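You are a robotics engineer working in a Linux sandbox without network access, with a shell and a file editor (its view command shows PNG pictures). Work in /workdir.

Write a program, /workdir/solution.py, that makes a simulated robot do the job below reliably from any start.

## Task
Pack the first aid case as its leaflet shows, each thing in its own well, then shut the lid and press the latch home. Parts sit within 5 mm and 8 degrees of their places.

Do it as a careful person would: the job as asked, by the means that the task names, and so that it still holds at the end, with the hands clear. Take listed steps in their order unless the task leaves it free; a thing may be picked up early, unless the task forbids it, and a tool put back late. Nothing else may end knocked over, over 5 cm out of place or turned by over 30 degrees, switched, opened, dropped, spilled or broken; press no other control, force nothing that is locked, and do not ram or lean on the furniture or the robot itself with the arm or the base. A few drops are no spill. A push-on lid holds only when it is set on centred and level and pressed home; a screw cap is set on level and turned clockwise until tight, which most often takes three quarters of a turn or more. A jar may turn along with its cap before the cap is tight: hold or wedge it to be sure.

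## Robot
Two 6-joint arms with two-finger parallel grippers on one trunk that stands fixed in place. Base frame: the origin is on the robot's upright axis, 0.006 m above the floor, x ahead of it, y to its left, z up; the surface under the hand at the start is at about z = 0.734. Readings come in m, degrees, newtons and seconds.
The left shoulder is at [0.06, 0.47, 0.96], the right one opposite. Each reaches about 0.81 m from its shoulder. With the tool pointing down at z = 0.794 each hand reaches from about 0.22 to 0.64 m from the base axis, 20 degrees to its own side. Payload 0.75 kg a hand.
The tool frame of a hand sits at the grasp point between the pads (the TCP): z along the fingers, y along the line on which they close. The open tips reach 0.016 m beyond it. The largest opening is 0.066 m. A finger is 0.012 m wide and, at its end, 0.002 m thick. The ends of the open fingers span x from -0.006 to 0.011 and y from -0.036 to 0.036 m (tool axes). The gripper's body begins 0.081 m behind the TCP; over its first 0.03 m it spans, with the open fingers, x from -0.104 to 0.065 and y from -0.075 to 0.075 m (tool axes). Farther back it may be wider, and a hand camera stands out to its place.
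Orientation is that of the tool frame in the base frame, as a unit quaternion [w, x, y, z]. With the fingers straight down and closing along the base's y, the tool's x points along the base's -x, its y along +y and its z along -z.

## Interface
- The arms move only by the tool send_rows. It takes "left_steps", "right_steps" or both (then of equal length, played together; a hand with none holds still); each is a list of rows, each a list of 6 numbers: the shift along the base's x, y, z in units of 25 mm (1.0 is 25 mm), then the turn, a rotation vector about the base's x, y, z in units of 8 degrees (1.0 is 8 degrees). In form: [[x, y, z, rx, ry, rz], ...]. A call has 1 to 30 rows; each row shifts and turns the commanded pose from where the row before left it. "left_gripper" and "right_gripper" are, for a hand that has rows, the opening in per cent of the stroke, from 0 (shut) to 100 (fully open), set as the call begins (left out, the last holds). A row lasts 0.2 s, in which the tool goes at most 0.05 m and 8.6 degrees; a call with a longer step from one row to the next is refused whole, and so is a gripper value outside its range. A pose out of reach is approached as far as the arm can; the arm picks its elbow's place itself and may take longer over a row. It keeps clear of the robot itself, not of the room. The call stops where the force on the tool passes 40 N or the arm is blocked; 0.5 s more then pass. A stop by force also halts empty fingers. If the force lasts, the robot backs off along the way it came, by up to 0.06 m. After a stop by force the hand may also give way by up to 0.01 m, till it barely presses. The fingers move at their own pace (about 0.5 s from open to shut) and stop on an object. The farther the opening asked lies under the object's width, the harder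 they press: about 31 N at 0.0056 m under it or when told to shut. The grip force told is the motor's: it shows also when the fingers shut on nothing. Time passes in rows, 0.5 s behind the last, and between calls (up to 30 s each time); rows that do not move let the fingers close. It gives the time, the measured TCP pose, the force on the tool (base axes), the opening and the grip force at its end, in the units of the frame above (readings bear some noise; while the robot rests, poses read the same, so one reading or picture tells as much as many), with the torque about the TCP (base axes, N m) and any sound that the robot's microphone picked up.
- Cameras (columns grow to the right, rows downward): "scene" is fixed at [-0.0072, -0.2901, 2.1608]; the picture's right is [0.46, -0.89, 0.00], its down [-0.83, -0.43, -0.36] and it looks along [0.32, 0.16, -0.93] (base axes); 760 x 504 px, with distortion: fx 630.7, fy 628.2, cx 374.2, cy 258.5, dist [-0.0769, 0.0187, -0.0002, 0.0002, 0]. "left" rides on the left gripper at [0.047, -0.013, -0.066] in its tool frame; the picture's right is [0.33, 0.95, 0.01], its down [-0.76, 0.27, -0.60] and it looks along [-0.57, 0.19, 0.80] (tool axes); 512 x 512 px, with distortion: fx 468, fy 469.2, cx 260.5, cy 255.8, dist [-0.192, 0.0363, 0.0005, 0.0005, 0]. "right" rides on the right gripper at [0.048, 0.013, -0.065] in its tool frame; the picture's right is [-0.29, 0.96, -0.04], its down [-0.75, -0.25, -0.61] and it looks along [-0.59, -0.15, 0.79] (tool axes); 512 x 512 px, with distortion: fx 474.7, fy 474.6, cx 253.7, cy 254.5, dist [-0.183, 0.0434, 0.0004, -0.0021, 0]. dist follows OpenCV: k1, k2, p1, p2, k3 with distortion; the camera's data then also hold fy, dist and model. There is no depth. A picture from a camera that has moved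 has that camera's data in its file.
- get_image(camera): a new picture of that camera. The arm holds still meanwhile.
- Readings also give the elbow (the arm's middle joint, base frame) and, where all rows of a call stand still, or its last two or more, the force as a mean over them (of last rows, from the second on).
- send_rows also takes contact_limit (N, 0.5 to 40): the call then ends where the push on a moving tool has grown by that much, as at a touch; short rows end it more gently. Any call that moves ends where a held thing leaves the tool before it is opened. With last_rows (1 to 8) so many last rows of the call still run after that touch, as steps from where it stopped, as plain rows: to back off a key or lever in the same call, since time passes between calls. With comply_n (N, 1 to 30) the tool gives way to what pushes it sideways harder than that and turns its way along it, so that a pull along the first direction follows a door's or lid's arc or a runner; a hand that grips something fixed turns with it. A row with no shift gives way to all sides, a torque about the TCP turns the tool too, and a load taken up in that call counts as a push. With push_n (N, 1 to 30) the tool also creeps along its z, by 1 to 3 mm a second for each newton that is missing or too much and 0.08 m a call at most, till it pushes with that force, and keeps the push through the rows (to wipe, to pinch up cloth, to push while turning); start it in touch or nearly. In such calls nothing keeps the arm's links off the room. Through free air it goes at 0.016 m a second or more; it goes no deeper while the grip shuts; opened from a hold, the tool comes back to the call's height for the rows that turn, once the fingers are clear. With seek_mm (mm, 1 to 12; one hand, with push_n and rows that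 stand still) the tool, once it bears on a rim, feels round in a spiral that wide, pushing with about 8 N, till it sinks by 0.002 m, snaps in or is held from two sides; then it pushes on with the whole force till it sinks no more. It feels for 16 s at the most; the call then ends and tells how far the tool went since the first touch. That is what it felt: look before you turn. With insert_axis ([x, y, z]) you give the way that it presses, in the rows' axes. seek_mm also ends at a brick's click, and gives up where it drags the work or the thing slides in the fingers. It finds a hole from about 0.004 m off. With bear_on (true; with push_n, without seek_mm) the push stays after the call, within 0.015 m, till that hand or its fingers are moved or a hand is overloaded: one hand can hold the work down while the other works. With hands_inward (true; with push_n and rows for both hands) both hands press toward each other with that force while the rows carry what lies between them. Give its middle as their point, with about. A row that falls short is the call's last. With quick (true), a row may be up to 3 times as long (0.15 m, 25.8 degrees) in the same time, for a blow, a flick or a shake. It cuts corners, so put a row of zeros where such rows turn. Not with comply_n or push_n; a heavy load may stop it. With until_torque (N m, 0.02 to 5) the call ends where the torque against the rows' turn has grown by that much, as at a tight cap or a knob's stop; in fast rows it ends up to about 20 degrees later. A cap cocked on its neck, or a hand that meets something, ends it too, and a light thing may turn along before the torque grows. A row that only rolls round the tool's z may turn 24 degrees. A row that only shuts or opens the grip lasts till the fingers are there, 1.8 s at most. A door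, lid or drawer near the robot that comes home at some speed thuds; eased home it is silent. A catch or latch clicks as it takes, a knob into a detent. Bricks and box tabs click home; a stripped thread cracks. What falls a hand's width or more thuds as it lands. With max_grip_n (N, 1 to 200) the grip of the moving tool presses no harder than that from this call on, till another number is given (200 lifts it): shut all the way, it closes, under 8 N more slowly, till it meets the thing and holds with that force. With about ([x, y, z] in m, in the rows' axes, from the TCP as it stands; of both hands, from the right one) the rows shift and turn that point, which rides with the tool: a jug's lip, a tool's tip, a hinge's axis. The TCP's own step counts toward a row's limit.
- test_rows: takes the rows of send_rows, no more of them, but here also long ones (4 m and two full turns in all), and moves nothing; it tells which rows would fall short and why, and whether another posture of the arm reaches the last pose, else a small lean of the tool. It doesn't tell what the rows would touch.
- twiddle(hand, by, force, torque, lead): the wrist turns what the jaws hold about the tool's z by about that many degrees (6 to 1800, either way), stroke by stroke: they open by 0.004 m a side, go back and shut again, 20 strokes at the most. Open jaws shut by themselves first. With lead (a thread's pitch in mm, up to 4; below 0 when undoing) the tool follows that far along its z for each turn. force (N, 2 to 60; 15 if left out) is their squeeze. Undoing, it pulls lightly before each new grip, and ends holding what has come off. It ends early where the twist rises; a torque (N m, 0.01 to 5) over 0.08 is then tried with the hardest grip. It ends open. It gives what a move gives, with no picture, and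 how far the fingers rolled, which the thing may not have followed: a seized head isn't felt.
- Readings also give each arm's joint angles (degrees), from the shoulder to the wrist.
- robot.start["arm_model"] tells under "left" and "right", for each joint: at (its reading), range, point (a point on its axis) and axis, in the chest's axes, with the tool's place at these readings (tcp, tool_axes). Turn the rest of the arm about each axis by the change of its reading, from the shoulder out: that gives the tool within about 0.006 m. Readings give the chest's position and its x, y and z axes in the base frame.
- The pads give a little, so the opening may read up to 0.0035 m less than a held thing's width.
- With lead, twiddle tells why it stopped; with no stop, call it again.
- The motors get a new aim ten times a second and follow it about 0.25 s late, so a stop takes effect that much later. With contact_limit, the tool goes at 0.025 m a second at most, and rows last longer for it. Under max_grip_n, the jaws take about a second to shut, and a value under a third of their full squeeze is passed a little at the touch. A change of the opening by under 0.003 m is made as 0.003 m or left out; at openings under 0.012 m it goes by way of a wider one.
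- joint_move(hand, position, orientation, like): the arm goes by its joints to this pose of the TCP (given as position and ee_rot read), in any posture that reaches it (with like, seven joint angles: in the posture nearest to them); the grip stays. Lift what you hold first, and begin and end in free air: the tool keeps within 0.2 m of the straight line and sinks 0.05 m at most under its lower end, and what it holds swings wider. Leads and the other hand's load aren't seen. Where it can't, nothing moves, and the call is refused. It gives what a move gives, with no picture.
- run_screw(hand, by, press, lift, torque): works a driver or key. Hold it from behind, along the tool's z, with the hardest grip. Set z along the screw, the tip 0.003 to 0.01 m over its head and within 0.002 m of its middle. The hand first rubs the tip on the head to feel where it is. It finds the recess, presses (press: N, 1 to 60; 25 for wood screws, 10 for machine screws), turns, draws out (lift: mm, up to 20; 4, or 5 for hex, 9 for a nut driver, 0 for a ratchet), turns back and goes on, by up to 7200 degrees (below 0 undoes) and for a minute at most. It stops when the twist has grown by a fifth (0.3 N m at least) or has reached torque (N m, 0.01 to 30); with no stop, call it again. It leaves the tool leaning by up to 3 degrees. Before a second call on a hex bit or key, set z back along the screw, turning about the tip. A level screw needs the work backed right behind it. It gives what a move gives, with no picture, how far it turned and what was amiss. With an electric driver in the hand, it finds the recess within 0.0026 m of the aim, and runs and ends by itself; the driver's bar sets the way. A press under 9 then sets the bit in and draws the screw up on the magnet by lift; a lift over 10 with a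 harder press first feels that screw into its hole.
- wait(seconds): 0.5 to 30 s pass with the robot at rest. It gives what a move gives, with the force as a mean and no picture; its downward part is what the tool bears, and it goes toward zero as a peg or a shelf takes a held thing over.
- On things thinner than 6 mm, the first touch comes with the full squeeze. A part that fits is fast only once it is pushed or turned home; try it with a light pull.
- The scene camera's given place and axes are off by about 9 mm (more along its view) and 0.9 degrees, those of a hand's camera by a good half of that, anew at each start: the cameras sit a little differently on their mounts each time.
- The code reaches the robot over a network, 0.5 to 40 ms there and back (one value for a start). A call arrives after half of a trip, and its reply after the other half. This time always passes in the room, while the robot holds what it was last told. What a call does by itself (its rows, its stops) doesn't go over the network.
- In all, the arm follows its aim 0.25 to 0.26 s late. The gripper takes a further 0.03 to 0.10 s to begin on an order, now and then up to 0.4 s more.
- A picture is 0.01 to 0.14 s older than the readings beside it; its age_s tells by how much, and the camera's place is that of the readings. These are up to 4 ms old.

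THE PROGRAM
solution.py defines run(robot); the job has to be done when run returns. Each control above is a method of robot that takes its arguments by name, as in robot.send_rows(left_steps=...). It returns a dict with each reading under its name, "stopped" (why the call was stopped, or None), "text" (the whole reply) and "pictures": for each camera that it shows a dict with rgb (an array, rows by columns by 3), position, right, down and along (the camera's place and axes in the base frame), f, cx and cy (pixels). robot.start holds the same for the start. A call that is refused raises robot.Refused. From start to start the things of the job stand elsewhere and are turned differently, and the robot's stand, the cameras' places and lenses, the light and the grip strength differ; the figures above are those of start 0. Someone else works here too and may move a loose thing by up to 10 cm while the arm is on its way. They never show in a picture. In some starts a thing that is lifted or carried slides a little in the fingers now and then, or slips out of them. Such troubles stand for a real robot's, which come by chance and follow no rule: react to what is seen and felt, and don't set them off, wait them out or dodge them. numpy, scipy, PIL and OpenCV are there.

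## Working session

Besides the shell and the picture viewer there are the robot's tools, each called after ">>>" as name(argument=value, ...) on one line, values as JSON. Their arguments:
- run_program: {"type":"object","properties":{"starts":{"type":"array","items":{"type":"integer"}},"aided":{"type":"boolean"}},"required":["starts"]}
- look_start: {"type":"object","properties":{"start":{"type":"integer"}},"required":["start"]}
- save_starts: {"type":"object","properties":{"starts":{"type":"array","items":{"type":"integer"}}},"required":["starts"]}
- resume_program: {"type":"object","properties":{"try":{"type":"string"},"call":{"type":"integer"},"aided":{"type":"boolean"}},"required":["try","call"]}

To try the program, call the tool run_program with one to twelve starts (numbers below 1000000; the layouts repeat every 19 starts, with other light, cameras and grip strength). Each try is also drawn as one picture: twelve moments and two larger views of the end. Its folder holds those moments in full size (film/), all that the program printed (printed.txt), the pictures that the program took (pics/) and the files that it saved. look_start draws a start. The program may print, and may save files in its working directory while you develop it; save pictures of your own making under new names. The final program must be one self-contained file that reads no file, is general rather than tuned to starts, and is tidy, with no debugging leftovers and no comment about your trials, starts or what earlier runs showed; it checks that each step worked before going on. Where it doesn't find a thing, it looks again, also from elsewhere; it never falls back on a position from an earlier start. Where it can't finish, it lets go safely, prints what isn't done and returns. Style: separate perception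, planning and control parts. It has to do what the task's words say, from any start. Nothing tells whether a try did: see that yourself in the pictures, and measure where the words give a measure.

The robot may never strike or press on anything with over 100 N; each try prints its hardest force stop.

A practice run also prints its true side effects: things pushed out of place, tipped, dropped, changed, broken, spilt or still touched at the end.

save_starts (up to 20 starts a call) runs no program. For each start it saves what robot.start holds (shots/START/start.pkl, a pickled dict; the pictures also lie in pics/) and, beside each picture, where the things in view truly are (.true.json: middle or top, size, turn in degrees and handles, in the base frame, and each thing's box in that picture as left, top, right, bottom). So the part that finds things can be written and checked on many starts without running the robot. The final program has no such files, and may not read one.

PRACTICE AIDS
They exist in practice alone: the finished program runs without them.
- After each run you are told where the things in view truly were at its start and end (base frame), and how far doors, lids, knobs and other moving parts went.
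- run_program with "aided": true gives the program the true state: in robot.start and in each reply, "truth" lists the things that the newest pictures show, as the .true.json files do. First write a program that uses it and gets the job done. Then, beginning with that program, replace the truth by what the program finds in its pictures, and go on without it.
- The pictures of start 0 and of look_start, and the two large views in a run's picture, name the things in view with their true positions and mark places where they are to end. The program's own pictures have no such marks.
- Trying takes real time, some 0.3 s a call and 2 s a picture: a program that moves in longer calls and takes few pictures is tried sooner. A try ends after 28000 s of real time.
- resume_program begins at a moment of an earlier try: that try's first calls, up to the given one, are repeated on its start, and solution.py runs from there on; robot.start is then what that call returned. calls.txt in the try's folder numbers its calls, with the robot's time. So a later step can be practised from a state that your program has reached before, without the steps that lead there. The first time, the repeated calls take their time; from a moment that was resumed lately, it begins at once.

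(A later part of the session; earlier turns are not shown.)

```bash
cd /workdir && cat src/40_find.py
```

```text
# The tints that each colour takes: chroma and its spread, first when pale or shaded, then when full.
PALETTE = np.array([[(-0.09, -0.09, 0.030), (-0.12, -0.13, 0.040)], [(-0.02, -0.06, 0.035), (0.03, 0.07, 0.045)],
                    [(0.14, -0.11, 0.045), (0.11, -0.24, 0.050)], [(0.07, -0.45, 0.070), (0.16, -1.70, 0.120)],
                    [(0.04, 0.22, 0.060), (0.45, 0.80, 0.150)], [(-0.19, 0.01, 0.045), (-0.40, 0.25, 0.110)],
                    [(0.28, -0.28, 0.070), (0.55, -0.80, 0.150)], [(0.45, -0.03, 0.100), (1.30, -0.10, 0.200)],
                    [(-0.35, -0.24, 0.070), (-1.20, -0.60, 0.180)]], np.float32)
IS_TABLE, IS_WHITE, IS_BEIGE, IS_YELLOW, IS_PURPLE, IS_BLUE, IS_BROWN, IS_RED, IS_GREEN, IN_VIEW = range(10)


def palette_odds(tints):
    start, run = PALETTE[:, 0].T, (PALETTE[:, 1] - PALETTE[:, 0]).T
    red, blue = (tints[..., k, None] - start[k] for k in (0, 1))
    part = np.clip((red * run[0] + blue * run[1]) / (run[0] ** 2 + run[1] ** 2), 0, 1)
    return np.exp(-0.5 * ((red - part * run[0]) ** 2 + (blue - part * run[1]) ** 2) / (start[2] + part * run[2]) ** 2)


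def classify(picture):
    """For every second pixel, how well it passes for each colour of the palette (0 to 255)."""
    rgb, valid = picture.gain * cv2.blur(picture.raw, (3, 3))[::2, ::2], picture.valid[::2, ::2]
    light = np.log(rgb.max(-1) + 15)
    light -= np.percentile(light[valid], 50) if valid.any() else 0
    odds = palette_odds(chroma(rgb))
    odds /= np.maximum(odds.max(-1, keepdims=True), 0.03)
    odds[..., IS_WHITE] *= np.clip(2 * light + 2.3, 0, 1)
    return (255 * valid[..., None] * np.dstack([odds, valid])).astype(np.uint8)


def on_plane(camera, rays, height):
    """Where a camera's rays meet a level plane."""
    rays = rays @ camera[:3, :3].T
    return camera[:3, 3] + rays * (height - camera[2, 3]) / np.minimum(rays[..., 2:], -1e-3)


def climb(score, guesses, vary, rounds, random, families=1):
    """Improves the best guesses by ever smaller random changes; gives them with their scores."""
    for size in np.geomspace(1, 0.12, rounds):
        brood = np.concatenate([guesses[None], vary(guesses, size * random.normal(size=(400 // families, len(guesses), 6)))])
        scores = score(brood.reshape((-1,) + guesses.shape[1:])).reshape(brood.shape[:2])
        guesses = brood[scores.argmax(0), np.arange(len(guesses))]
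    return guesses, scores.max(0)


class Pattern:
    """Points on a shape with their colours, and points just around it that should lack them."""

    def __init__(self, kind, random):
        shape, rows = kind.shape, []
        for way in unit(random.normal(size=(150, 3)) + 2.5 * Z * (kind in (CASE, TRAY))):
            eye = shape.middle + way
            rays = shape.middle + random.uniform(-1, 1, (30, 3)) * shape.half - eye
            depth, normal, colour = shape.cast(eye, rays)
            rows.append(np.c_[eye + depth[:, None] * rays, normal, colour][np.isfinite(depth)])
        rows = np.vstack(rows)
        colours = palette_odds(chroma(rows[:, 6:])).argmax(1)
        share = np.bincount(colours)[colours] ** -0.7
        picks = random.choice(len(rows), 200 if kind is CASE else 90, False, share / share.sum())
        self.points, self.normals, self.colours = rows[picks, :3], rows[picks, 3:6], colours[picks]
        ways = unit(random.normal(size=(600, 3)))
        height = shape.skin[:500] @ ways.T
        outermost = (height > height.max(0) - 1.5 * MM) * random.uniform(size=height.shape)
        picks = np.flatnonzero(outermost.any(1))[:90]
        self.ways = ways[outermost[picks].argmax(1)]
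        self.halo, self.contrast = shape.skin[picks] + 5 * MM * self.ways, 0.1 if kind is CASE else 0.6

    def score(self, view, camera, poses, scale):
        """How well a picture bears out each of the poses."""
        poses = scaled(inverse(camera) @ poses, 1 / scale).astype(np.float32)
        towards = unit(inverse(poses)[:, :3, 3])
        u, v = view.cells(carry(poses, self.points.astype(np.float32)))
        facing, agreement = np.maximum(towards @ self.normals.T, 0), view.classes[v, u, self.colours]
        telling = np.maximum(agreement, view.classes[v, u, IN_VIEW]).clip(80)
        inside = (facing * agreement).sum(1) / ((facing * telling).sum(1) + 1e-9)
        u, v = view.cells(carry(poses, self.halo.astype(np.float32)))
        grazing = np.exp(-(towards @ self.ways.T / 0.3) ** 2)
        outside = np.max([view.classes[v, u, colour] for colour in set(self.colours)], 0) / 255
        return inside - self.contrast * (grazing * outside).sum(1) / (grazing.sum(1) + 1e-9)


class Eyes:
    """Takes pictures with the hands' cameras and checks in them what the world believes."""

    def __init__(self, robot, world):
        self.robot, self.world = robot, world
        self.tints = {hand: np.zeros((100, 100)) for hand in HANDS}
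        self.gains = {hand: np.ones(3, np.float32) for hand in HANDS}

    def take(self, hand):
        world = self.world
        picture = Picture(self.robot.get_image(camera=hand)["pictures"][hand])
        picture.hide_fingers(world.mount(hand), world.stances[hand].opening)
        picture.gain = self.gains[hand]
        view = View(hand, picture, world.stances)
        if world.camera(view)[2, 3] > world.table + 0.33:
            self._balance(view)
        view.classes = classify(picture)
        return view

    def _balance(self, view):
        """Set the camera's colour gains so that the commonest tint on the table is the table's."""
        picture, camera = view.picture, self.world.camera(view)
        pixels = np.argwhere(picture.valid[::8, ::8])[:, ::-1] * 8
        spots = on_plane(camera, picture.rays(pixels), self.world.table)
        bare = trace(self.world.solids(camera), picture.rays(pixels), Z)[2] < 0
        u, v = pixels[bare & (np.abs(spots[:, 0] - 0.43) < 0.17) & (np.abs(spots[:, 1] + 0.1) < 0.45)].T
        self.tints[view.hand] += np.histogram2d(*chroma(cv2.blur(picture.rgb, (7, 7))[v, u]).T, 100, [(-0.6, 0.4)] * 2)[0]
        counts = cv2.GaussianBlur(self.tints[view.hand], (0, 0), 2.5)
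        if counts.sum() > 300:
            tint = np.array(np.unravel_index(counts.argmax(), counts.shape)) / 100 - 0.595
            self.gains[view.hand][[0, 2]] = np.exp(1.1 * (chroma(TABLE) - tint))

    def likeness(self, view, thing, pose):
        """The share of a thing, posed so in the camera, that is in view, and how well its colours agree."""
        shape, picture = thing.kind.shape, view.picture
        grid = np.mgrid[-0.9:1:0.3, -0.9:1:0.3, -0.9:1:0.3].reshape(3, -1).T
        points = carry(pose, shape.middle + grid * shape.half)
        rays = points / np.maximum(points[:, 2:], 1e-3)
        depth, _, colour = shape.cast(inverse(pose)[:3, 3], rays @ pose[:3, :3])
        others = self.world.solids(self.world.camera(view), [thing], view.stances)
        seen = (depth < trace(others, rays, Z)[0]) & picture.shows(picture.project(points))
        u, v = view.cells(points[seen])
        agreement = view.classes[v, u, palette_odds(chroma(colour[seen])).argmax(1)] / 255
        rgb = picture.raw[2 * v, 2 * u]
        telling = np.where((rgb.min(-1) > 170) | (rgb.max(-1) < 80), np.maximum(agreement, 0.2), 1)  # glare and deep shade
        return seen.sum() / max(np.isfinite(depth).sum(), 1), agreement.sum() / max(telling.sum(), 1)

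    def examine(self, view, thing):
        """The match of a thing in a view, or None if too little of it is in sight."""
        if self.likeness(view, thing, self.world.seen_from(view, thing))[0] < 0.06:
            return None
        match = self.world.match(view, thing)
        if match is None or match.count < 25:
            return None
        match.share, match.colour = self.likeness(view, thing, match.pose)
        return match

    def confirm(self, view, thing):
        """Whether the view shows the thing where it is believed to be; None if it can't tell."""
        match = self.examine(view, thing)
        if match is None:
            return None
        mark = match.score * np.clip(match.colour / 0.6, 0.58, 1)
        if mark > (0.2 if thing.holder in HANDS else 0.28) and match.surprise < 7:
            self.world.absorb(view, thing, match)
            return True
        return False if match.share > 0.3 else None

    def certain(self, view, thing):
        """Like `confirm`, but for a thing that may not be there at all."""
        match = self.examine(view, thing)
        if match is None or match.share < 0.6 or match.score < thing.kind.proof or match.score * match.colour < 0.22:
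            return False
        self.world.absorb(view, thing, match)
        return True

    def suppose(self, views, thing, pose, spread):
        """How well the views show a thing near a pose in its holder, and where they put it there."""
        world = self.world
        with world.supposing():
            world.put(thing, world.pose(thing.holder) @ pose, spread, thing.holder)
            marks = []
            for view in views + views[:-1]:
                world.forget_drift(view.hand)
                self.confirm(view, thing.holder)
                match = self.examine(view, thing)
                marks.append(match.score * min(match.colour / 0.7, 1) ** 2 if match else 0)
                if match:
                    world.absorb(view, thing, match)
            return np.mean(marks[-len(views):]), inverse(world.pose(thing.holder)) @ world.pose(thing)

    def in_sight(self, view, points):
        camera, world = self.world.camera(view), self.world
        local = carry(inverse(camera), points) / world.scale
        solids = world.solids(camera, (), view.stances)
        solids += [(shape, scaled(inverse(camera) @ pose, 1 / world.scale)) for shape, pose in world.covers()]
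        clear = trace(solids, local / np.maximum(local[:, 2:], 1e-3), Z)[0] > local[:, 2] - 0.01
        return clear & view.picture.shows(view.picture.project(local)) & (local[:, 2] < 0.85)


class Finder:
    """Looks for the table, the leaflet and the things in views, without knowing where they are."""

    def __init__(self, world, eyes):
        self.world, self.eyes = world, eyes
        self.random = np.random.default_rng(0)
        self.patterns = {kind: Pattern(kind, self.random) for kind in [CASE] + [seat.kind for seat in SEATS]}

    def _bare(self, views, points):
        """How surely the views show the bare table at each point; 0.4 where none can tell."""
        world, total, count = self.world, 0.04, 0.1
        hiding = [(CASE_BULK, world.within(CASE, np.eye(4)))] + world.covers()
        for view in views:
            camera, shown = inverse(world.camera(view)), view.picture.valid[::2, ::2].astype(np.uint8)
            for shape, pose in hiding:
                outline = np.column_stack(view.cells(carry(camera @ pose, shape.skin * world.scale)))
                cv2.fillConvexPoly(shown, cv2.convexHull(outline.astype(np.int32)), 0)
            u, v = view.cells(carry(camera, points))
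            bare = (view.classes[v, u, IS_TABLE] > 200) & (view.classes[v, u, IS_WHITE] < 80)
            total, count = total + bare * shown[v, u], count + shown[v, u]
        return total / count

    def desk(self, views):
        """Fits the table's outline: bare table just inside it and none just outside."""
        run = np.linspace(-1, 1, 25)
        border = np.vstack([np.c_[run, 0 * run + k][:, ::order] for k in (-1, 1) for order in (1, -1)])
        rings = [border * (DESK + k * MM) for k in (-70, -35, -12, 12, 35, 70)]
        points, signs = np.pad(np.vstack(rings), ((0, 0), (0, 1))) + self.world.table * Z, np.repeat([1, -1], 300)

        def score(poses):
            return self._bare(views, carry(poses, points)) @ signs

        self.world.desk = climb(score, shift(0.57, -0.12)[None], lambda poses, noise: poses @ to_pose(noise * doubt(30, 80, 0, 0, 0, 4)),
                                9, self.random)[0][0]

    def leaflet(self, views):
        """Fits the board by its place, turn and width: it hides the table, which shows all round it."""
        world = self.world
        along, up = np.linspace(-0.5, 0.5, 15), np.linspace(0, 0.35, 8)
        border = np.r_[np.c_[0 * along, along], np.c_[up, 0 * up + 0.5], np.c_[up, 0 * up - 0.5]]
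        outward = np.repeat([(-1, 0), (0, 1), (0, -1)], (15, 8, 8), 0)
        rings = np.pad([border + k * outward for k in (-0.12, -0.05, -0.015, 0.015, 0.05, 0.12)], ((0, 0), (0, 0), (0, 1)))

        def pose(guesses):
            return shift(guesses[..., 0], guesses[..., 1], world.table + 4 * MM) @ turn(2, guesses[..., 2]) @ LEAFLET_LEAN

        def score(guesses):
            points = carry(pose(guesses), rings.reshape(-1, 3) * guesses[:, 3, None, None])
            return self._bare(views, points) @ np.repeat([-1, 1], 3 * len(border)) - ((guesses[:, 3] - 0.42) / 0.03) ** 2

        guesses = self.random.uniform([0.45, -0.75, -0.4, 0.42], [0.85, 0.45, 0.4, 0.42], (2500, 4))
        guesses = guesses[np.argsort(-score(guesses))[:4]]
        guesses, scores = climb(score, guesses, lambda g, noise: g + noise[..., :4] * [0.015, 0.025, 0.08, 0.02], 8, self.random, 4)
        best = guesses[scores.argmax()]
        world.leaflet = leaflet_shape(best[3] + 0.012), pose(best)

    def _use_up(self, views, placed):
        """Strike from the views the colours that these shapes, with their poses and scales, account for."""
        for view in views:
            camera = inverse(self.world.camera(view))
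            for shape, pose, scale in placed:
                pose = scaled(camera @ pose, 1 / scale)
                u, v = view.cells(carry(pose, shape.skin))
                cells = np.mgrid[u.min():u.max():2, v.min():v.max():2].reshape(2, -1).T
                depth, _, colour = shape.cast(inverse(pose)[:3, 3], view.picture.rays(2 * cells) @ pose[:3, :3])
                (u, v), colour = cells[np.isfinite(depth)].T, colour[np.isfinite(depth)]
                used = np.zeros_like(view.classes)
                used[v, u, palette_odds(chroma(colour)).argmax(1)] = used[v, u, IN_VIEW] = 1
                view.classes[cv2.dilate(used, np.ones((3, 3))) > 0] = 0

    def _candidates(self, kind, views, tumbled):
        """The most promising poses of a kind, by its colours alone."""
        world, pattern, random = self.world, self.patterns[kind], self.random
        cameras = [world.camera(view) for view in views]
        key = np.bincount(pattern.colours, np.where(pattern.colours == IS_WHITE, 0.01, 1 + 9 * (pattern.colours == IS_YELLOW))).argmax()
        rests = scaled(np.array(kind.rests), world.scale)
        seeds = [np.zeros((0, 4, 4))]
        for view, camera in zip(views, cameras):
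            cells = np.argwhere(view.classes[..., key] > 150)[:, ::-1]
            spots = carry(inverse(world.desk), on_plane(camera, view.picture.rays(2 * cells), world.table + 0.05))
            cells = cells[np.all(np.abs(spots[:, :2]) < DESK, 1)]
            if len(cells) < 12:
                continue
            count = 1500
            poses = turn(2, random.uniform(0, 2 * np.pi, count)) @ rests[random.integers(-len(rests), len(rests), count).clip(0)]
            poses[:, 2, 3] += world.table
            if tumbled:
                poses = shift(z=random.uniform(0, 0.1, count)) @ poses @ to_pose(random.normal(size=(count, 6)) * doubt(0, 0, 0, 20, 20, 20))
            marks = carry(poses, random.choice(pattern.points[pattern.colours == key], (count, 1)) * world.scale)[:, 0]
            poses[:, :3, 3] += on_plane(camera, view.picture.rays(2 * random.choice(cells, count)), marks[:, 2:]) - marks
            seeds.append(poses[np.argsort(-pattern.score(view, camera, poses, world.scale))[:100]])

        def score(poses):
            scores = [pattern.score(view, camera, poses, world.scale) for view, camera in zip(views, cameras)]
            return np.average(np.sort(scores, 0)[:-4:-1], 0, (5, 3, 2)[:len(views)]) - 0.1 * np.abs(np.abs(poses[:, 2, 2]) - abs(rests[0, 2, 2])) * (not tumbled)

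        def vary(poses, noise):
            steps = noise * doubt(6, 6, 6 * tumbled, 15 * tumbled, 15 * tumbled, 15)
            return shift(*np.moveaxis(poses[:, :3, 3], -1, 0)) @ to_pose(steps) @ scaled(poses, 0)

        def distinct(poses, scores, most):
            chosen = []
            for pose in poses[np.argsort(-scores)[:(scores > 0.2).sum()]]:
                if len(chosen) < most and all(offset(kind, pose, other) > 0.02 for other in chosen):
                    chosen.append(pose)
            return np.array(chosen)

        seeds = np.concatenate(seeds)
        seeds = distinct(seeds, score(seeds), 14)
        return distinct(*climb(score, seeds, vary, 6 + 8 * tumbled, random, 12), 7) if len(seeds) else []

    def _try(self, kind, pose, views, spread):
        """How well the best views show the thing near this pose, and the pose that they give."""
        world, pattern = self.world, self.patterns[kind]
        with world.supposing():
            thing = world.add(kind, pose, spread)
            merits = [pattern.score(view, world.camera(view), pose[None], world.scale)[0] for view in views]
            best, marks = [views[k] for k in np.argsort(merits)[:-4:-1]], []
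            for view in best:
                world.forget_drift(view.hand)
                match = self.eyes.examine(view, thing)
                if match and match.score > 0.2 and match.share > 0.3:
                    world.absorb(view, thing, match)
                    marks.append(match.score * match.colour)
            fitted = shift(*pose[:3, 3]) @ to_pose(world.state[thing.slot]) @ scaled(pose, 0)
        usual = abs(abs(pose[2, 2]) - abs(kind.rests[0][2, 2])) < 0.5
        return sum(sorted(marks)[-2:]) / min(len(views), 2) * (1 if usual else 0.7), fitted

    def things(self, kinds, views, spread, tumbled=False):
        """Adds to the world those of the kinds (one entry for each thing) that the views show."""
        world, wanted, found = self.world, list(kinds), []
        if not views:
            return found
        views = [View(view.hand, view.picture, view.stances, classify(view.picture)) for view in views]
        known = [(thing.kind.shape, world.pose(thing)) for thing in world.things] + world.covers()
        self._use_up(views, [(*pair, world.scale) for pair in known] + ([(*world.leaflet, 1)] if world.leaflet else []))
        for rank in range(3):  # other things have white parts, so the white carton comes last
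            group = [kind for kind in dict.fromkeys(kinds) if {TRAY: 0, WHITE_CARTON: 2}.get(kind, 1) == rank]
            trials = [(*self._try(kind, pose @ turn(2, spin), views, spread), kind) for kind in group
                      for pose in self._candidates(kind, views, tumbled) for spin in (0, np.pi)[:1 + (kind is TRAY)]]
            for mark, pose, kind in sorted(trials, key=lambda trial: -trial[0]):
                free = not any(self._overlap(kind, pose, thing, tumbled) for thing in world.things)
                if mark > 0.4 * kind.proof and kind in wanted and free:
                    wanted.remove(kind)
                    found.append(world.add(kind, pose, spread / 2))
                    self._use_up(views, [(kind.shape, pose, world.scale)])
        return found

    def _overlap(self, kind, pose, thing, tumbled):
        blocks = (CASE_BULK if thing.kind is CASE and not tumbled else thing.kind.shape).blocks
        core = kind.shape.middle + (kind.shape.skin[:100] - kind.shape.middle) * np.linspace(0, 0.7, 100)[:, None]
        points = carry(scaled(inverse(self.world.pose(thing)) @ pose, 1 / self.world.scale), core)
        return block_distance(points[:, None] - blocks[:, :3], blocks[:, 3:]).min() < -0.8 * MM


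def offset(kind, a, b):
    """About how far a thing's outer parts move between two poses, apart from its symmetry."""
    return np.linalg.norm(a[:3, 3] - b[:3, 3]) + twist(kind, a, b) * kind.shape.reach


def twist(kind, a, b):
    """The angle between two poses of a thing, apart from its symmetry."""
    turns = (inverse(a) @ b @ kind.symmetry)[:, :3, :3]
    return np.arccos(np.clip((turns[:, 2, 2] if kind.round else (np.trace(turns, 0, 1, 2) - 1) / 2).max(), -1, 1))
```

```bash
cd /workdir && cat src/50_plan.py src/60_control.py src/90_run.py
```

```text
# ==================================================================================================
# Planning
# ==================================================================================================

FAR = 0.022  # clearances beyond this count as all the same
BIG = 3000
ROOM = (Shape().block((-BIG, BIG), (-BIG, BIG), (-BIG, 0)).block((345, BIG), (-BIG, BIG), (-BIG, BIG))
        .block((-BIG, BIG), (-BIG, -595), (-BIG, BIG)).block((-120, 350), (610, BIG), (0, 25))
        .block((130, 350), (610, BIG), (0, 220)))  # the table, its two walls, the next bench with its gear
STAND = Shape().block((-400, 185), (-600, 600), (0, 835)).block((-60, 60), (-60, 60), (0, 2200))
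HAND = Shape().block((-106, 75), (-76, 76), (-215, -60)).block((-30, 33), (-62, 62), (-60, 16))
PALM_SPHERES = spheres_in(PALM, 11 * MM) + [0, 0, 0, 2 * MM]
LIMB_SPHERES = {link: spheres_in(shape, 40 * MM) for link, shape in LIMBS.items()}


def other_hand(hand):
    return HANDS[hand == "left"]


def travel(a, b):
    """Roughly how far the farthest-moving part of an arm goes between two postures."""
    return np.linalg.norm((a - b) * [0.6, 0.6, 0.42, 0.2, 0.22, 0.11], axis=-1)


def tightness(gap):
    return np.where(gap > 0, 8 * np.exp(-np.abs(gap) / 0.003), np.inf)


class Body:
    """An arm, with what it holds, as small clusters of spheres on its links."""

    SIZE = 24

    def __init__(self, world, hand, opening, load=None, limbs=True):
        fingers = [finger_points(side, opening, np.arange(16, -73, -4.4)) for side in (-1, 1)]
        lens = np.r_[world.mount(hand)[:3, 3] + [3 * MM, 0, -13 * MM], 21 * MM]
        groups = [(5, np.pad(np.reshape(fingers, (-1, 3)), ((0, 0), (0, 1)))), (5, np.vstack([PALM_SPHERES, lens]))]
        if limbs:
            groups += LIMB_SPHERES.items()
        if load is not None:
            groups.append((5, np.pad(load, ((0, 0), (0, 1)))))
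        clusters = [(link, cluster) for link, spheres in groups for cluster in self._split(spheres)]
        self.hand, self.links = hand, np.array([link for link, _ in clusters])
        self.spheres = np.array([cluster for _, cluster in clusters], np.float32)
        centres = self.spheres[..., :3]
        self.middles = (centres.max(1) + centres.min(1)) / 2
        self.reaches = (np.linalg.norm(centres - self.middles[:, None], axis=-1) + self.spheres[..., 3]).max(1)

    @classmethod
    def now(cls, world, hand):
        thing = world.load(hand)
        return cls(world, hand, world.stances[hand].opening, thing and world.points(thing, world.in_hand(thing)))

    def _split(self, spheres):
        if len(spheres) <= self.SIZE:
            return [np.resize(spheres, (self.SIZE, 4))]
        order = np.argsort(spheres[:, np.ptp(spheres[:, :3], axis=0).argmax()])
        return [cluster for half in np.array_split(spheres[order], 2) for cluster in self._split(half)]


class Obstacles:
    """The blocks of shapes, each given with its pose and scale; the table comes first."""

    def __init__(self, world, placed):
        placed = [(ROOM, shift(z=world.table) @ world.desk, 1)] + placed
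        self.to_local = np.concatenate([inverse(pose @ shift(*shape.blocks[:, :3].T * scale))
                                        for shape, pose, scale in placed]).astype(np.float32)
        self.sizes = np.vstack([shape.blocks[:, 3:] * scale for shape, _, scale in placed]).astype(np.float32)

    @classmethod
    def around(cls, world, without=(), arm=None, rises=(0.0,), extra=()):
        """The room and the things in it; also an arm, as it stands and as it may rise or sink."""
        placed = [(thing.kind.shape, world.pose(thing)) for thing in world.things
                  if thing not in without and (thing.holder not in HANDS or thing.holder == arm)]
        if world.first(CASE) not in without:
            placed += world.covers()
        placed = [(shape, pose, world.scale) for shape, pose in placed] + [(STAND, np.eye(4), 1), *extra]
        if world.leaflet:
            placed.append((*world.leaflet, 1))
        if world.unknown:
            placed.append((Shape().block((230, 950), (-900, 650), (0, world.unknown / MM)), shift(z=world.table), 1))
        if arm:
            frames = link_frames(arm, world.joints(arm))
            placed += [(shape, shift(z=rise) @ frames[link], 1) for link, shape in {**LIMBS, 5: HAND}.items() for rise in rises]
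        return cls(world, placed)

    def distances(self, points):
        """From each point to each block."""
        local = points.astype(np.float32) @ self.to_local[:, :3, :3].reshape(-1, 3).T
        return block_distance(local.reshape(points.shape[:-1] + (-1, 3)) + self.to_local[:, :3, 3], self.sizes)

    def room(self, points):
        """From each point to the nearest obstacle other than the table."""
        return self.distances(points)[..., 1:].min(-1)

    def clearance(self, body, postures):
        """The body's least distance from the obstacles, for rows of joint angles or of link frames."""
        result = np.full(len(postures), FAR)
        for first in range(0, len(postures), 100):
            part = postures[first:first + 100]
            frames = link_frames(body.hand, part) if part.ndim == 2 else np.broadcast_to(part, (len(part), 6, 4, 4))
            frames = frames.astype(np.float32)[:, body.links]
            rough = self.distances(carry(frames, body.middles[:, None])[:, :, 0]) - body.reaches[:, None]
            row, cluster, block = np.nonzero(rough < FAR)
            spheres = body.spheres[cluster]
            local = carry(self.to_local[block] @ frames[row, cluster], spheres[..., :3])
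            gaps = block_distance(local, self.sizes[block, None]) - spheres[..., 3]
            np.minimum.at(result, first + row, gaps.min(1, initial=FAR))
        return result


class MotionPlanner:
    """Postures and ways for one arm at a time."""

    def __init__(self, world):
        self.world = world
        self.random = np.random.default_rng(0)

    def strain(self, hand, q):
        """How close joint angles come to the ends of their ranges; infinite beyond them."""
        read = q - self.world.zero(hand)
        slack = np.minimum(read - LOWEST, HIGHEST - read) / (np.array([3, 3, 9, 3, 6, 3]) * DEG)
        return np.where(slack.min(-1) > 0, 2 * np.exp(-np.maximum(slack, 0)).sum(-1), np.inf)

    def line(self, hand, start, end):
        """Joint angles along a straight way of the tool."""
        step = to_step(inverse(start) @ end)
        count = 2 + int(max(np.linalg.norm(step[:3]) / 0.012, np.linalg.norm(step[3:]) / (5 * DEG)))
        return solve_joints(hand, start @ to_pose(np.linspace(0, 1, count)[1:, None] * step))

    def way_out(self, body, obstacles, tool, least=0.03):
        """A tool pose in open space with a clear straight way to this one, or None."""
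        ways = [carry(turn(2, a * DEG) @ turn(1, b * DEG), Z[None])[0] for b in (12, 30, 55) for a in range(0, 360, 45)]
        ways = np.array([Z, -tool[:3, 2], unit(Z - tool[:3, 2]), unit(Z - tool[2, 1] * tool[:3, 1])] + ways)
        lengths = np.r_[0:20:4, 20:151:10] * MM
        poses = shift(*np.moveaxis(ways[:, None] * lengths[:, None], -1, 0)) @ tool
        q = solve_joints(body.hand, poses)
        gap = obstacles.clearance(body, q.reshape(-1, 6)).reshape(q.shape[:2])
        barred = (np.abs(q - q[0, 0]).max(-1) > 70 * DEG) | (gap < min(gap[0, 0], 0) - MM)
        risk = np.where(barred, np.inf, np.exp(-np.maximum(gap, -6 * MM) / 0.003))
        strain = self.strain(body.hand, q)
        strain[:, :4] = np.minimum(strain[:, :4], 3)
        cost = (np.cumsum(risk, 1) + 0.1 * np.maximum.accumulate(strain, 1) + lengths
                + 0.3 * (1 - ways[:, 2:]) + 100 * np.maximum(0.019 - gap, 0))
        cost[(lengths < least) | (gap < 0.007)] = np.inf
        return poses[np.unravel_index(cost.argmin(), cost.shape)] if np.isfinite(cost.min()) else None

    def opening(self, hand, obstacles, tool, openings):
        """The first of the openings that leaves the fingers room, or else the last one."""
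        q, openings = solve_joints(hand, tool)[None], np.minimum(openings, STROKE)
        gaps = [obstacles.clearance(Body(self.world, hand, opening), q)[0] for opening in openings]
        return next(opening for opening, gap in zip(openings, gaps) if gap >= min(gaps[-1], 1.5 * MM + (opening - openings[-1]) / 3))

    def route(self, hand, end):
        """Postures to go through to another one, straight in joint space; None if there is no way."""
        return next(filter(None, (self._route(hand, end, margin * MM) for margin in (21, 15, 10, 7))), None)

    def _route(self, hand, end, margin):
        body, start = Body.now(self.world, hand), self.world.joints(hand)
        obstacles = Obstacles.around(self.world, arm=other_hand(hand))
        at_ends = obstacles.clearance(body, np.array([start, end]))

        def clear(a, b):
            way = np.linspace(a, b, 3 + int(travel(a, b) / 0.015))
            needed = [gap - 2 * MM + 0.1 * travel(way, q) for gap, q in zip(at_ends, (start, end))]
            return np.all(obstacles.clearance(body, way) >= np.minimum(np.minimum(*needed), margin))

        if clear(start, end):
            return [end]
        part = self.random.choice([0, 0, 0.25, 0.5, 0.75, 1, 1], (400, 1))
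        lift, fold = self.random.uniform(0, 1, (2, 400, 1)) ** 1.5
        change = lift * [0, -55, 0, 0, 35, 0] + fold * [0, -35, 55, 0, -15, 0]
        vias = start + part * (end - start) + (change + (lift + fold) * self.random.normal(0, 10, (400, 6))) * DEG
        nearby = shift(*self.random.normal(0.05 * Z, 0.07, (100, 3)).T)[:, None] @ tool_pose(hand, np.array([start, end]))
        vias = self.random.permutation(np.vstack([vias, *solve_joints(hand, nearby)]))
        vias = vias[np.isfinite(self.strain(hand, vias))]
        nodes = np.vstack([start, end, vias[obstacles.clearance(body, vias) > margin][:180]])
        lengths, passed = travel(nodes[:, None], nodes) + 0.12, set()
        for _ in range(500):
            after = dijkstra(lengths, indices=1, return_predecessors=True)[1]
            if after[0] < 0:
                break
            path = [0]
            while path[-1] != 1:
                path.append(after[path[-1]])
            for a, b in zip(path, path[1:]):
                if (a, b) not in passed and not clear(nodes[a], nodes[b]):
                    lengths[a, b] = lengths[b, a] = np.inf
                    lengths[[k for k in (a, b) if k > 1]] += 0.03
                    break
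                passed.add((a, b))
            else:
                return list(nodes[path[1:]])
        return None

    def viewpoints(self, hand, points, distance, near=None, effort=0.25, slant=(0, 50), rises=(0.0,), unlike=()):
        """Postures from which the hand's camera sees much of the points, with that share, best first."""
        world, count = self.world, 4000
        lens, points = world.lenses[hand], thin_out(points, 80)
        aims = points[self.random.choice(len(points), (count, 3))].mean(1)
        angles = self.random.uniform([-180, slant[0], -180], [180, slant[1], 180], (count, 3)).T * DEG
        cameras = (shift(*aims.T) @ turn(2, angles[0]) @ turn(1, angles[1]) @ turn(2, angles[2])
                   @ shift(z=distance * self.random.uniform(0.85, 1.6, count)) @ DOWN @ turn(0, -7 * DEG))
        q = solve_joints(hand, cameras @ inverse(world.mount(hand)))
        keep = self.strain(hand, q) < 1.5
        q, cameras = q[keep], cameras[keep]
        local = carry(inverse(cameras), points)
        sharpness = np.minimum(distance / np.linalg.norm(local, axis=-1), 1)
        seen = sharpness * lens.shows(lens.project(local)) * (local[..., 2] > 0.08) / len(points)
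        loss = effort * travel(q, world.joints(hand) if near is None else near) + 0.3 * (1 + cameras[:, 2, 2])
        for place in unlike:
            parallax = np.linalg.norm(unit(cameras[:, :3, 3] - points.mean(0)) - unit(place - points.mean(0)), axis=1)
            loss += np.exp(-(parallax / 0.45) ** 2)
        order = np.argsort(loss - seen.sum(1))[:500]
        obstacles = Obstacles.around(world, arm=other_hand(hand), rises=rises)
        order = order[obstacles.clearance(Body.now(world, hand), q[order]) >= FAR][:60]
        solids = world.solids(np.eye(4))
        del solids[len(world.things) + HANDS.index(hand)]
        veils = [(shape, scaled(pose, 1 / world.scale)) for shape, pose in world.covers()]
        for k in order:
            to_camera = scaled(inverse(cameras[k]), 1 / world.scale)
            for group, through in ((solids, 0.0), (veils, 0.4)):
                depth = trace([(shape, to_camera @ pose) for shape, pose in group], local[k] / local[k, :, 2:], Z)[0]
                seen[k] *= np.where(depth * world.scale > local[k, :, 2] - 3 * MM, 1, through)
        order = order[np.argsort(loss[order] - seen[order].sum(1) / seen[order].sum(1).max(initial=0.2))]
        return [(q[k], seen[k].sum()) for k in order]


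# ==================================================================================================
# Control
# ==================================================================================================

FRICTION = np.array([0.15, 0.48, 0.3, 0.14, 0.17, 0.18]) * DEG  # how far an unloaded joint trails
DRAG = np.array([0, 0.066, 0.015, 0.03, 0.06, 0]) * DEG  # how much farther for each N m of weight
SAG = np.array([0, 0.145, 0.08, 0.56, 0.27, 0]) * DEG  # how far it sinks for each N m of weight


class Setback(Exception):
    """A step did not go as planned; the job takes stock and tries again."""

    def __init__(self, reason, gravity=1):
        super().__init__(reason)
        self.gravity = gravity


def lost(thing):
    thing.astray = True
    return Setback(f"the {thing.kind.name} is not where it should be")


class Arm:
    """Moves one arm along joint paths, leading it by what its weight and friction will take."""

    def __init__(self, robot, world, hand):
        self.robot, self.world, self.hand = robot, world, hand
        self.reply = robot.start
        self.lead = np.zeros(6)
        self.command = self._command(world.stances[hand].q, self.lead)
        self.learning = 1.0
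        self.gripped = None  # the width at which the jaws shut

    def _command(self, q, lead):
        weight = weight_torques(self.hand, q)
        return tool_pose(self.hand, q - SAG * weight + (FRICTION + DRAG * np.abs(weight)) * lead)

    def _send(self, poses, **options):
        poses = np.concatenate([[self.command], poses])
        moves = np.diff(poses[:, :3, 3], axis=0) / 0.025
        turns = to_step(poses[1:] @ inverse(poses[:-1]))[:, 3:] / (8 * DEG)
        rows = np.c_[moves, turns].tolist()
        for first in range(0, len(rows), 30):
            self.reply = self.robot.send_rows(**{f"{self.hand}_steps": rows[first:first + 30]}, **options)
            for hand in HANDS:
                self.world.move(hand, read_joints(self.reply, hand), self.reply[f"{hand}_width"])
            if self.reply["stopped"]:
                self.command, self.learning = read_tool(self.reply, self.hand), 1.0
                raise Setback(self.reply["stopped"])
        self.command = poses[-1]

    def follow(self, legs, pace=0.04, learning=0.2, **options):
        """Go along legs (arrays of true joint angles), easing in and out of each."""
        rows, here = [], self.world.stances[self.hand].q
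        state = self.world.state
        for leg in legs:
            way = np.vstack([here, leg - self.world.zero(self.hand) - state[DRIFT[self.hand]]])
            way[1:] += np.clip((way[1:] - here) / (0.2 * DEG) + self.world.stances[self.hand].sense, -1, 1) * state[PLAY[self.hand]]
            rows += self._rows(way, pace)
            here = way[-1]
        self._send(self._limit([self.command] + rows), **options)
        miss = read_tool(self.reply, self.hand)[:3, 3] - tool_pose(self.hand, here)[:3, 3]
        if learning and np.linalg.norm(miss) < (0.03 if self.learning > 0.4 else 0.008):
            error = to_step(inverse(tool_pose(self.hand, here)) @ read_tool(self.reply, self.hand)) * [0, 0, 0, 1, 1, 1]
            gain, self.learning = max(learning, self.learning), self.learning / (1 + self.learning)
            self.command = shift(*gain * miss) @ self.command @ to_pose(gain * error)

    def _rows(self, way, pace):
        tools = tool_pose(self.hand, way)
        turning = np.linalg.norm(to_step(inverse(tools[:-1]) @ tools[1:])[:, 3:], axis=1)
        marks = np.r_[0, np.cumsum(np.maximum(travel(way[1:], way[:-1]) / pace, turning / (7 * DEG)) + 1e-6)]
        count = int(marks[-1]) + 3
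        speed = np.minimum(np.minimum(np.arange(1, count + 1) / 2, np.arange(count, 0, -1) / 3), 1)
        at = np.r_[0, np.cumsum(speed)] / speed.sum() * marks[-1]
        q = np.stack([np.interp(at, marks, column) for column in way.T], 1)
        leads = []
        for change in np.diff(q, axis=0):
            self.lead = np.clip(0.5 * self.lead + change * count / (0.08 * DEG), -1, 1)
            leads.append(self.lead)
        return list(self._command(q, np.array(leads[:1] + leads)))

    @staticmethod
    def _limit(poses):
        """The poses after the first, with more put in wherever a row would be too long."""
        result = []
        for a, b in zip(poses, poses[1:]):
            step = to_step(inverse(a) @ b)
            count = 1 + int(max(np.linalg.norm(step[:3]) / 0.049, np.linalg.norm(step[3:]) / (8.4 * DEG)))
            result += list(a @ to_pose(np.arange(1, count + 1)[:, None] / count * step))
        return result

    def grip(self, opening, squeeze=None):
        options = {f"{self.hand}_gripper": float(np.clip(100 * opening / STROKE, 0, 100))}
        if squeeze:
            options["max_grip_n"] = squeeze
        self.gripped = STROKE if squeeze else None
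        self._send([self.command], **options)
        self.gripped = self.world.stances[self.hand].opening if squeeze else None
        return self.world.stances[self.hand].opening

    def holds(self):
        return self.gripped is not None and self.world.stances[self.hand].opening > max(self.gripped - 10 * MM, MM)

    def presses(self, force):
        return self.reply[f"{self.hand}_gripper_force"] > force



PATIENCE = 25


class Job:
    def __init__(self, robot):
        self.world = world = World(robot.start)
        motion, eyes = MotionPlanner(world), Eyes(robot, world)
        self.planner, self.hands = PackingPlanner(world, motion), Hands(robot, world, motion, eyes)
        self.survey, self.packer = Survey(world, self.hands, eyes), Packer(world, self.hands, eyes, self.planner)
        self.case_planner = CasePlanner(world, self.planner)
        self.setbacks = 0

    def next_moves(self):
        move = self.planner.packing_move() or self.planner.freeing_move()
        moves = [move] if move else self.case_planner.moves(self.planner.pairs())
        if not moves:
            raise Setback("no hand can bring the next thing to its place")
        return moves

    def persist(self, step):
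        """Run a step till it goes through, putting things right after each setback."""
        while True:
            try:
                for hand in HANDS:
                    self.packer.free(hand)
                for thing in [thing for thing in self.world.things if thing.astray]:
                    self.survey.find_again(thing)
                self.survey.search([])
                return step()
            except Setback as setback:
                self.setbacks += setback.gravity
                if self.setbacks > PATIENCE:
                    raise
                print(f"Trying again: {setback}.")

    def pack(self):
        while not all(self.world.filled(seat) for seat in SEATS):
            for move in self.next_moves():
                self.packer.carry_out(move)
```

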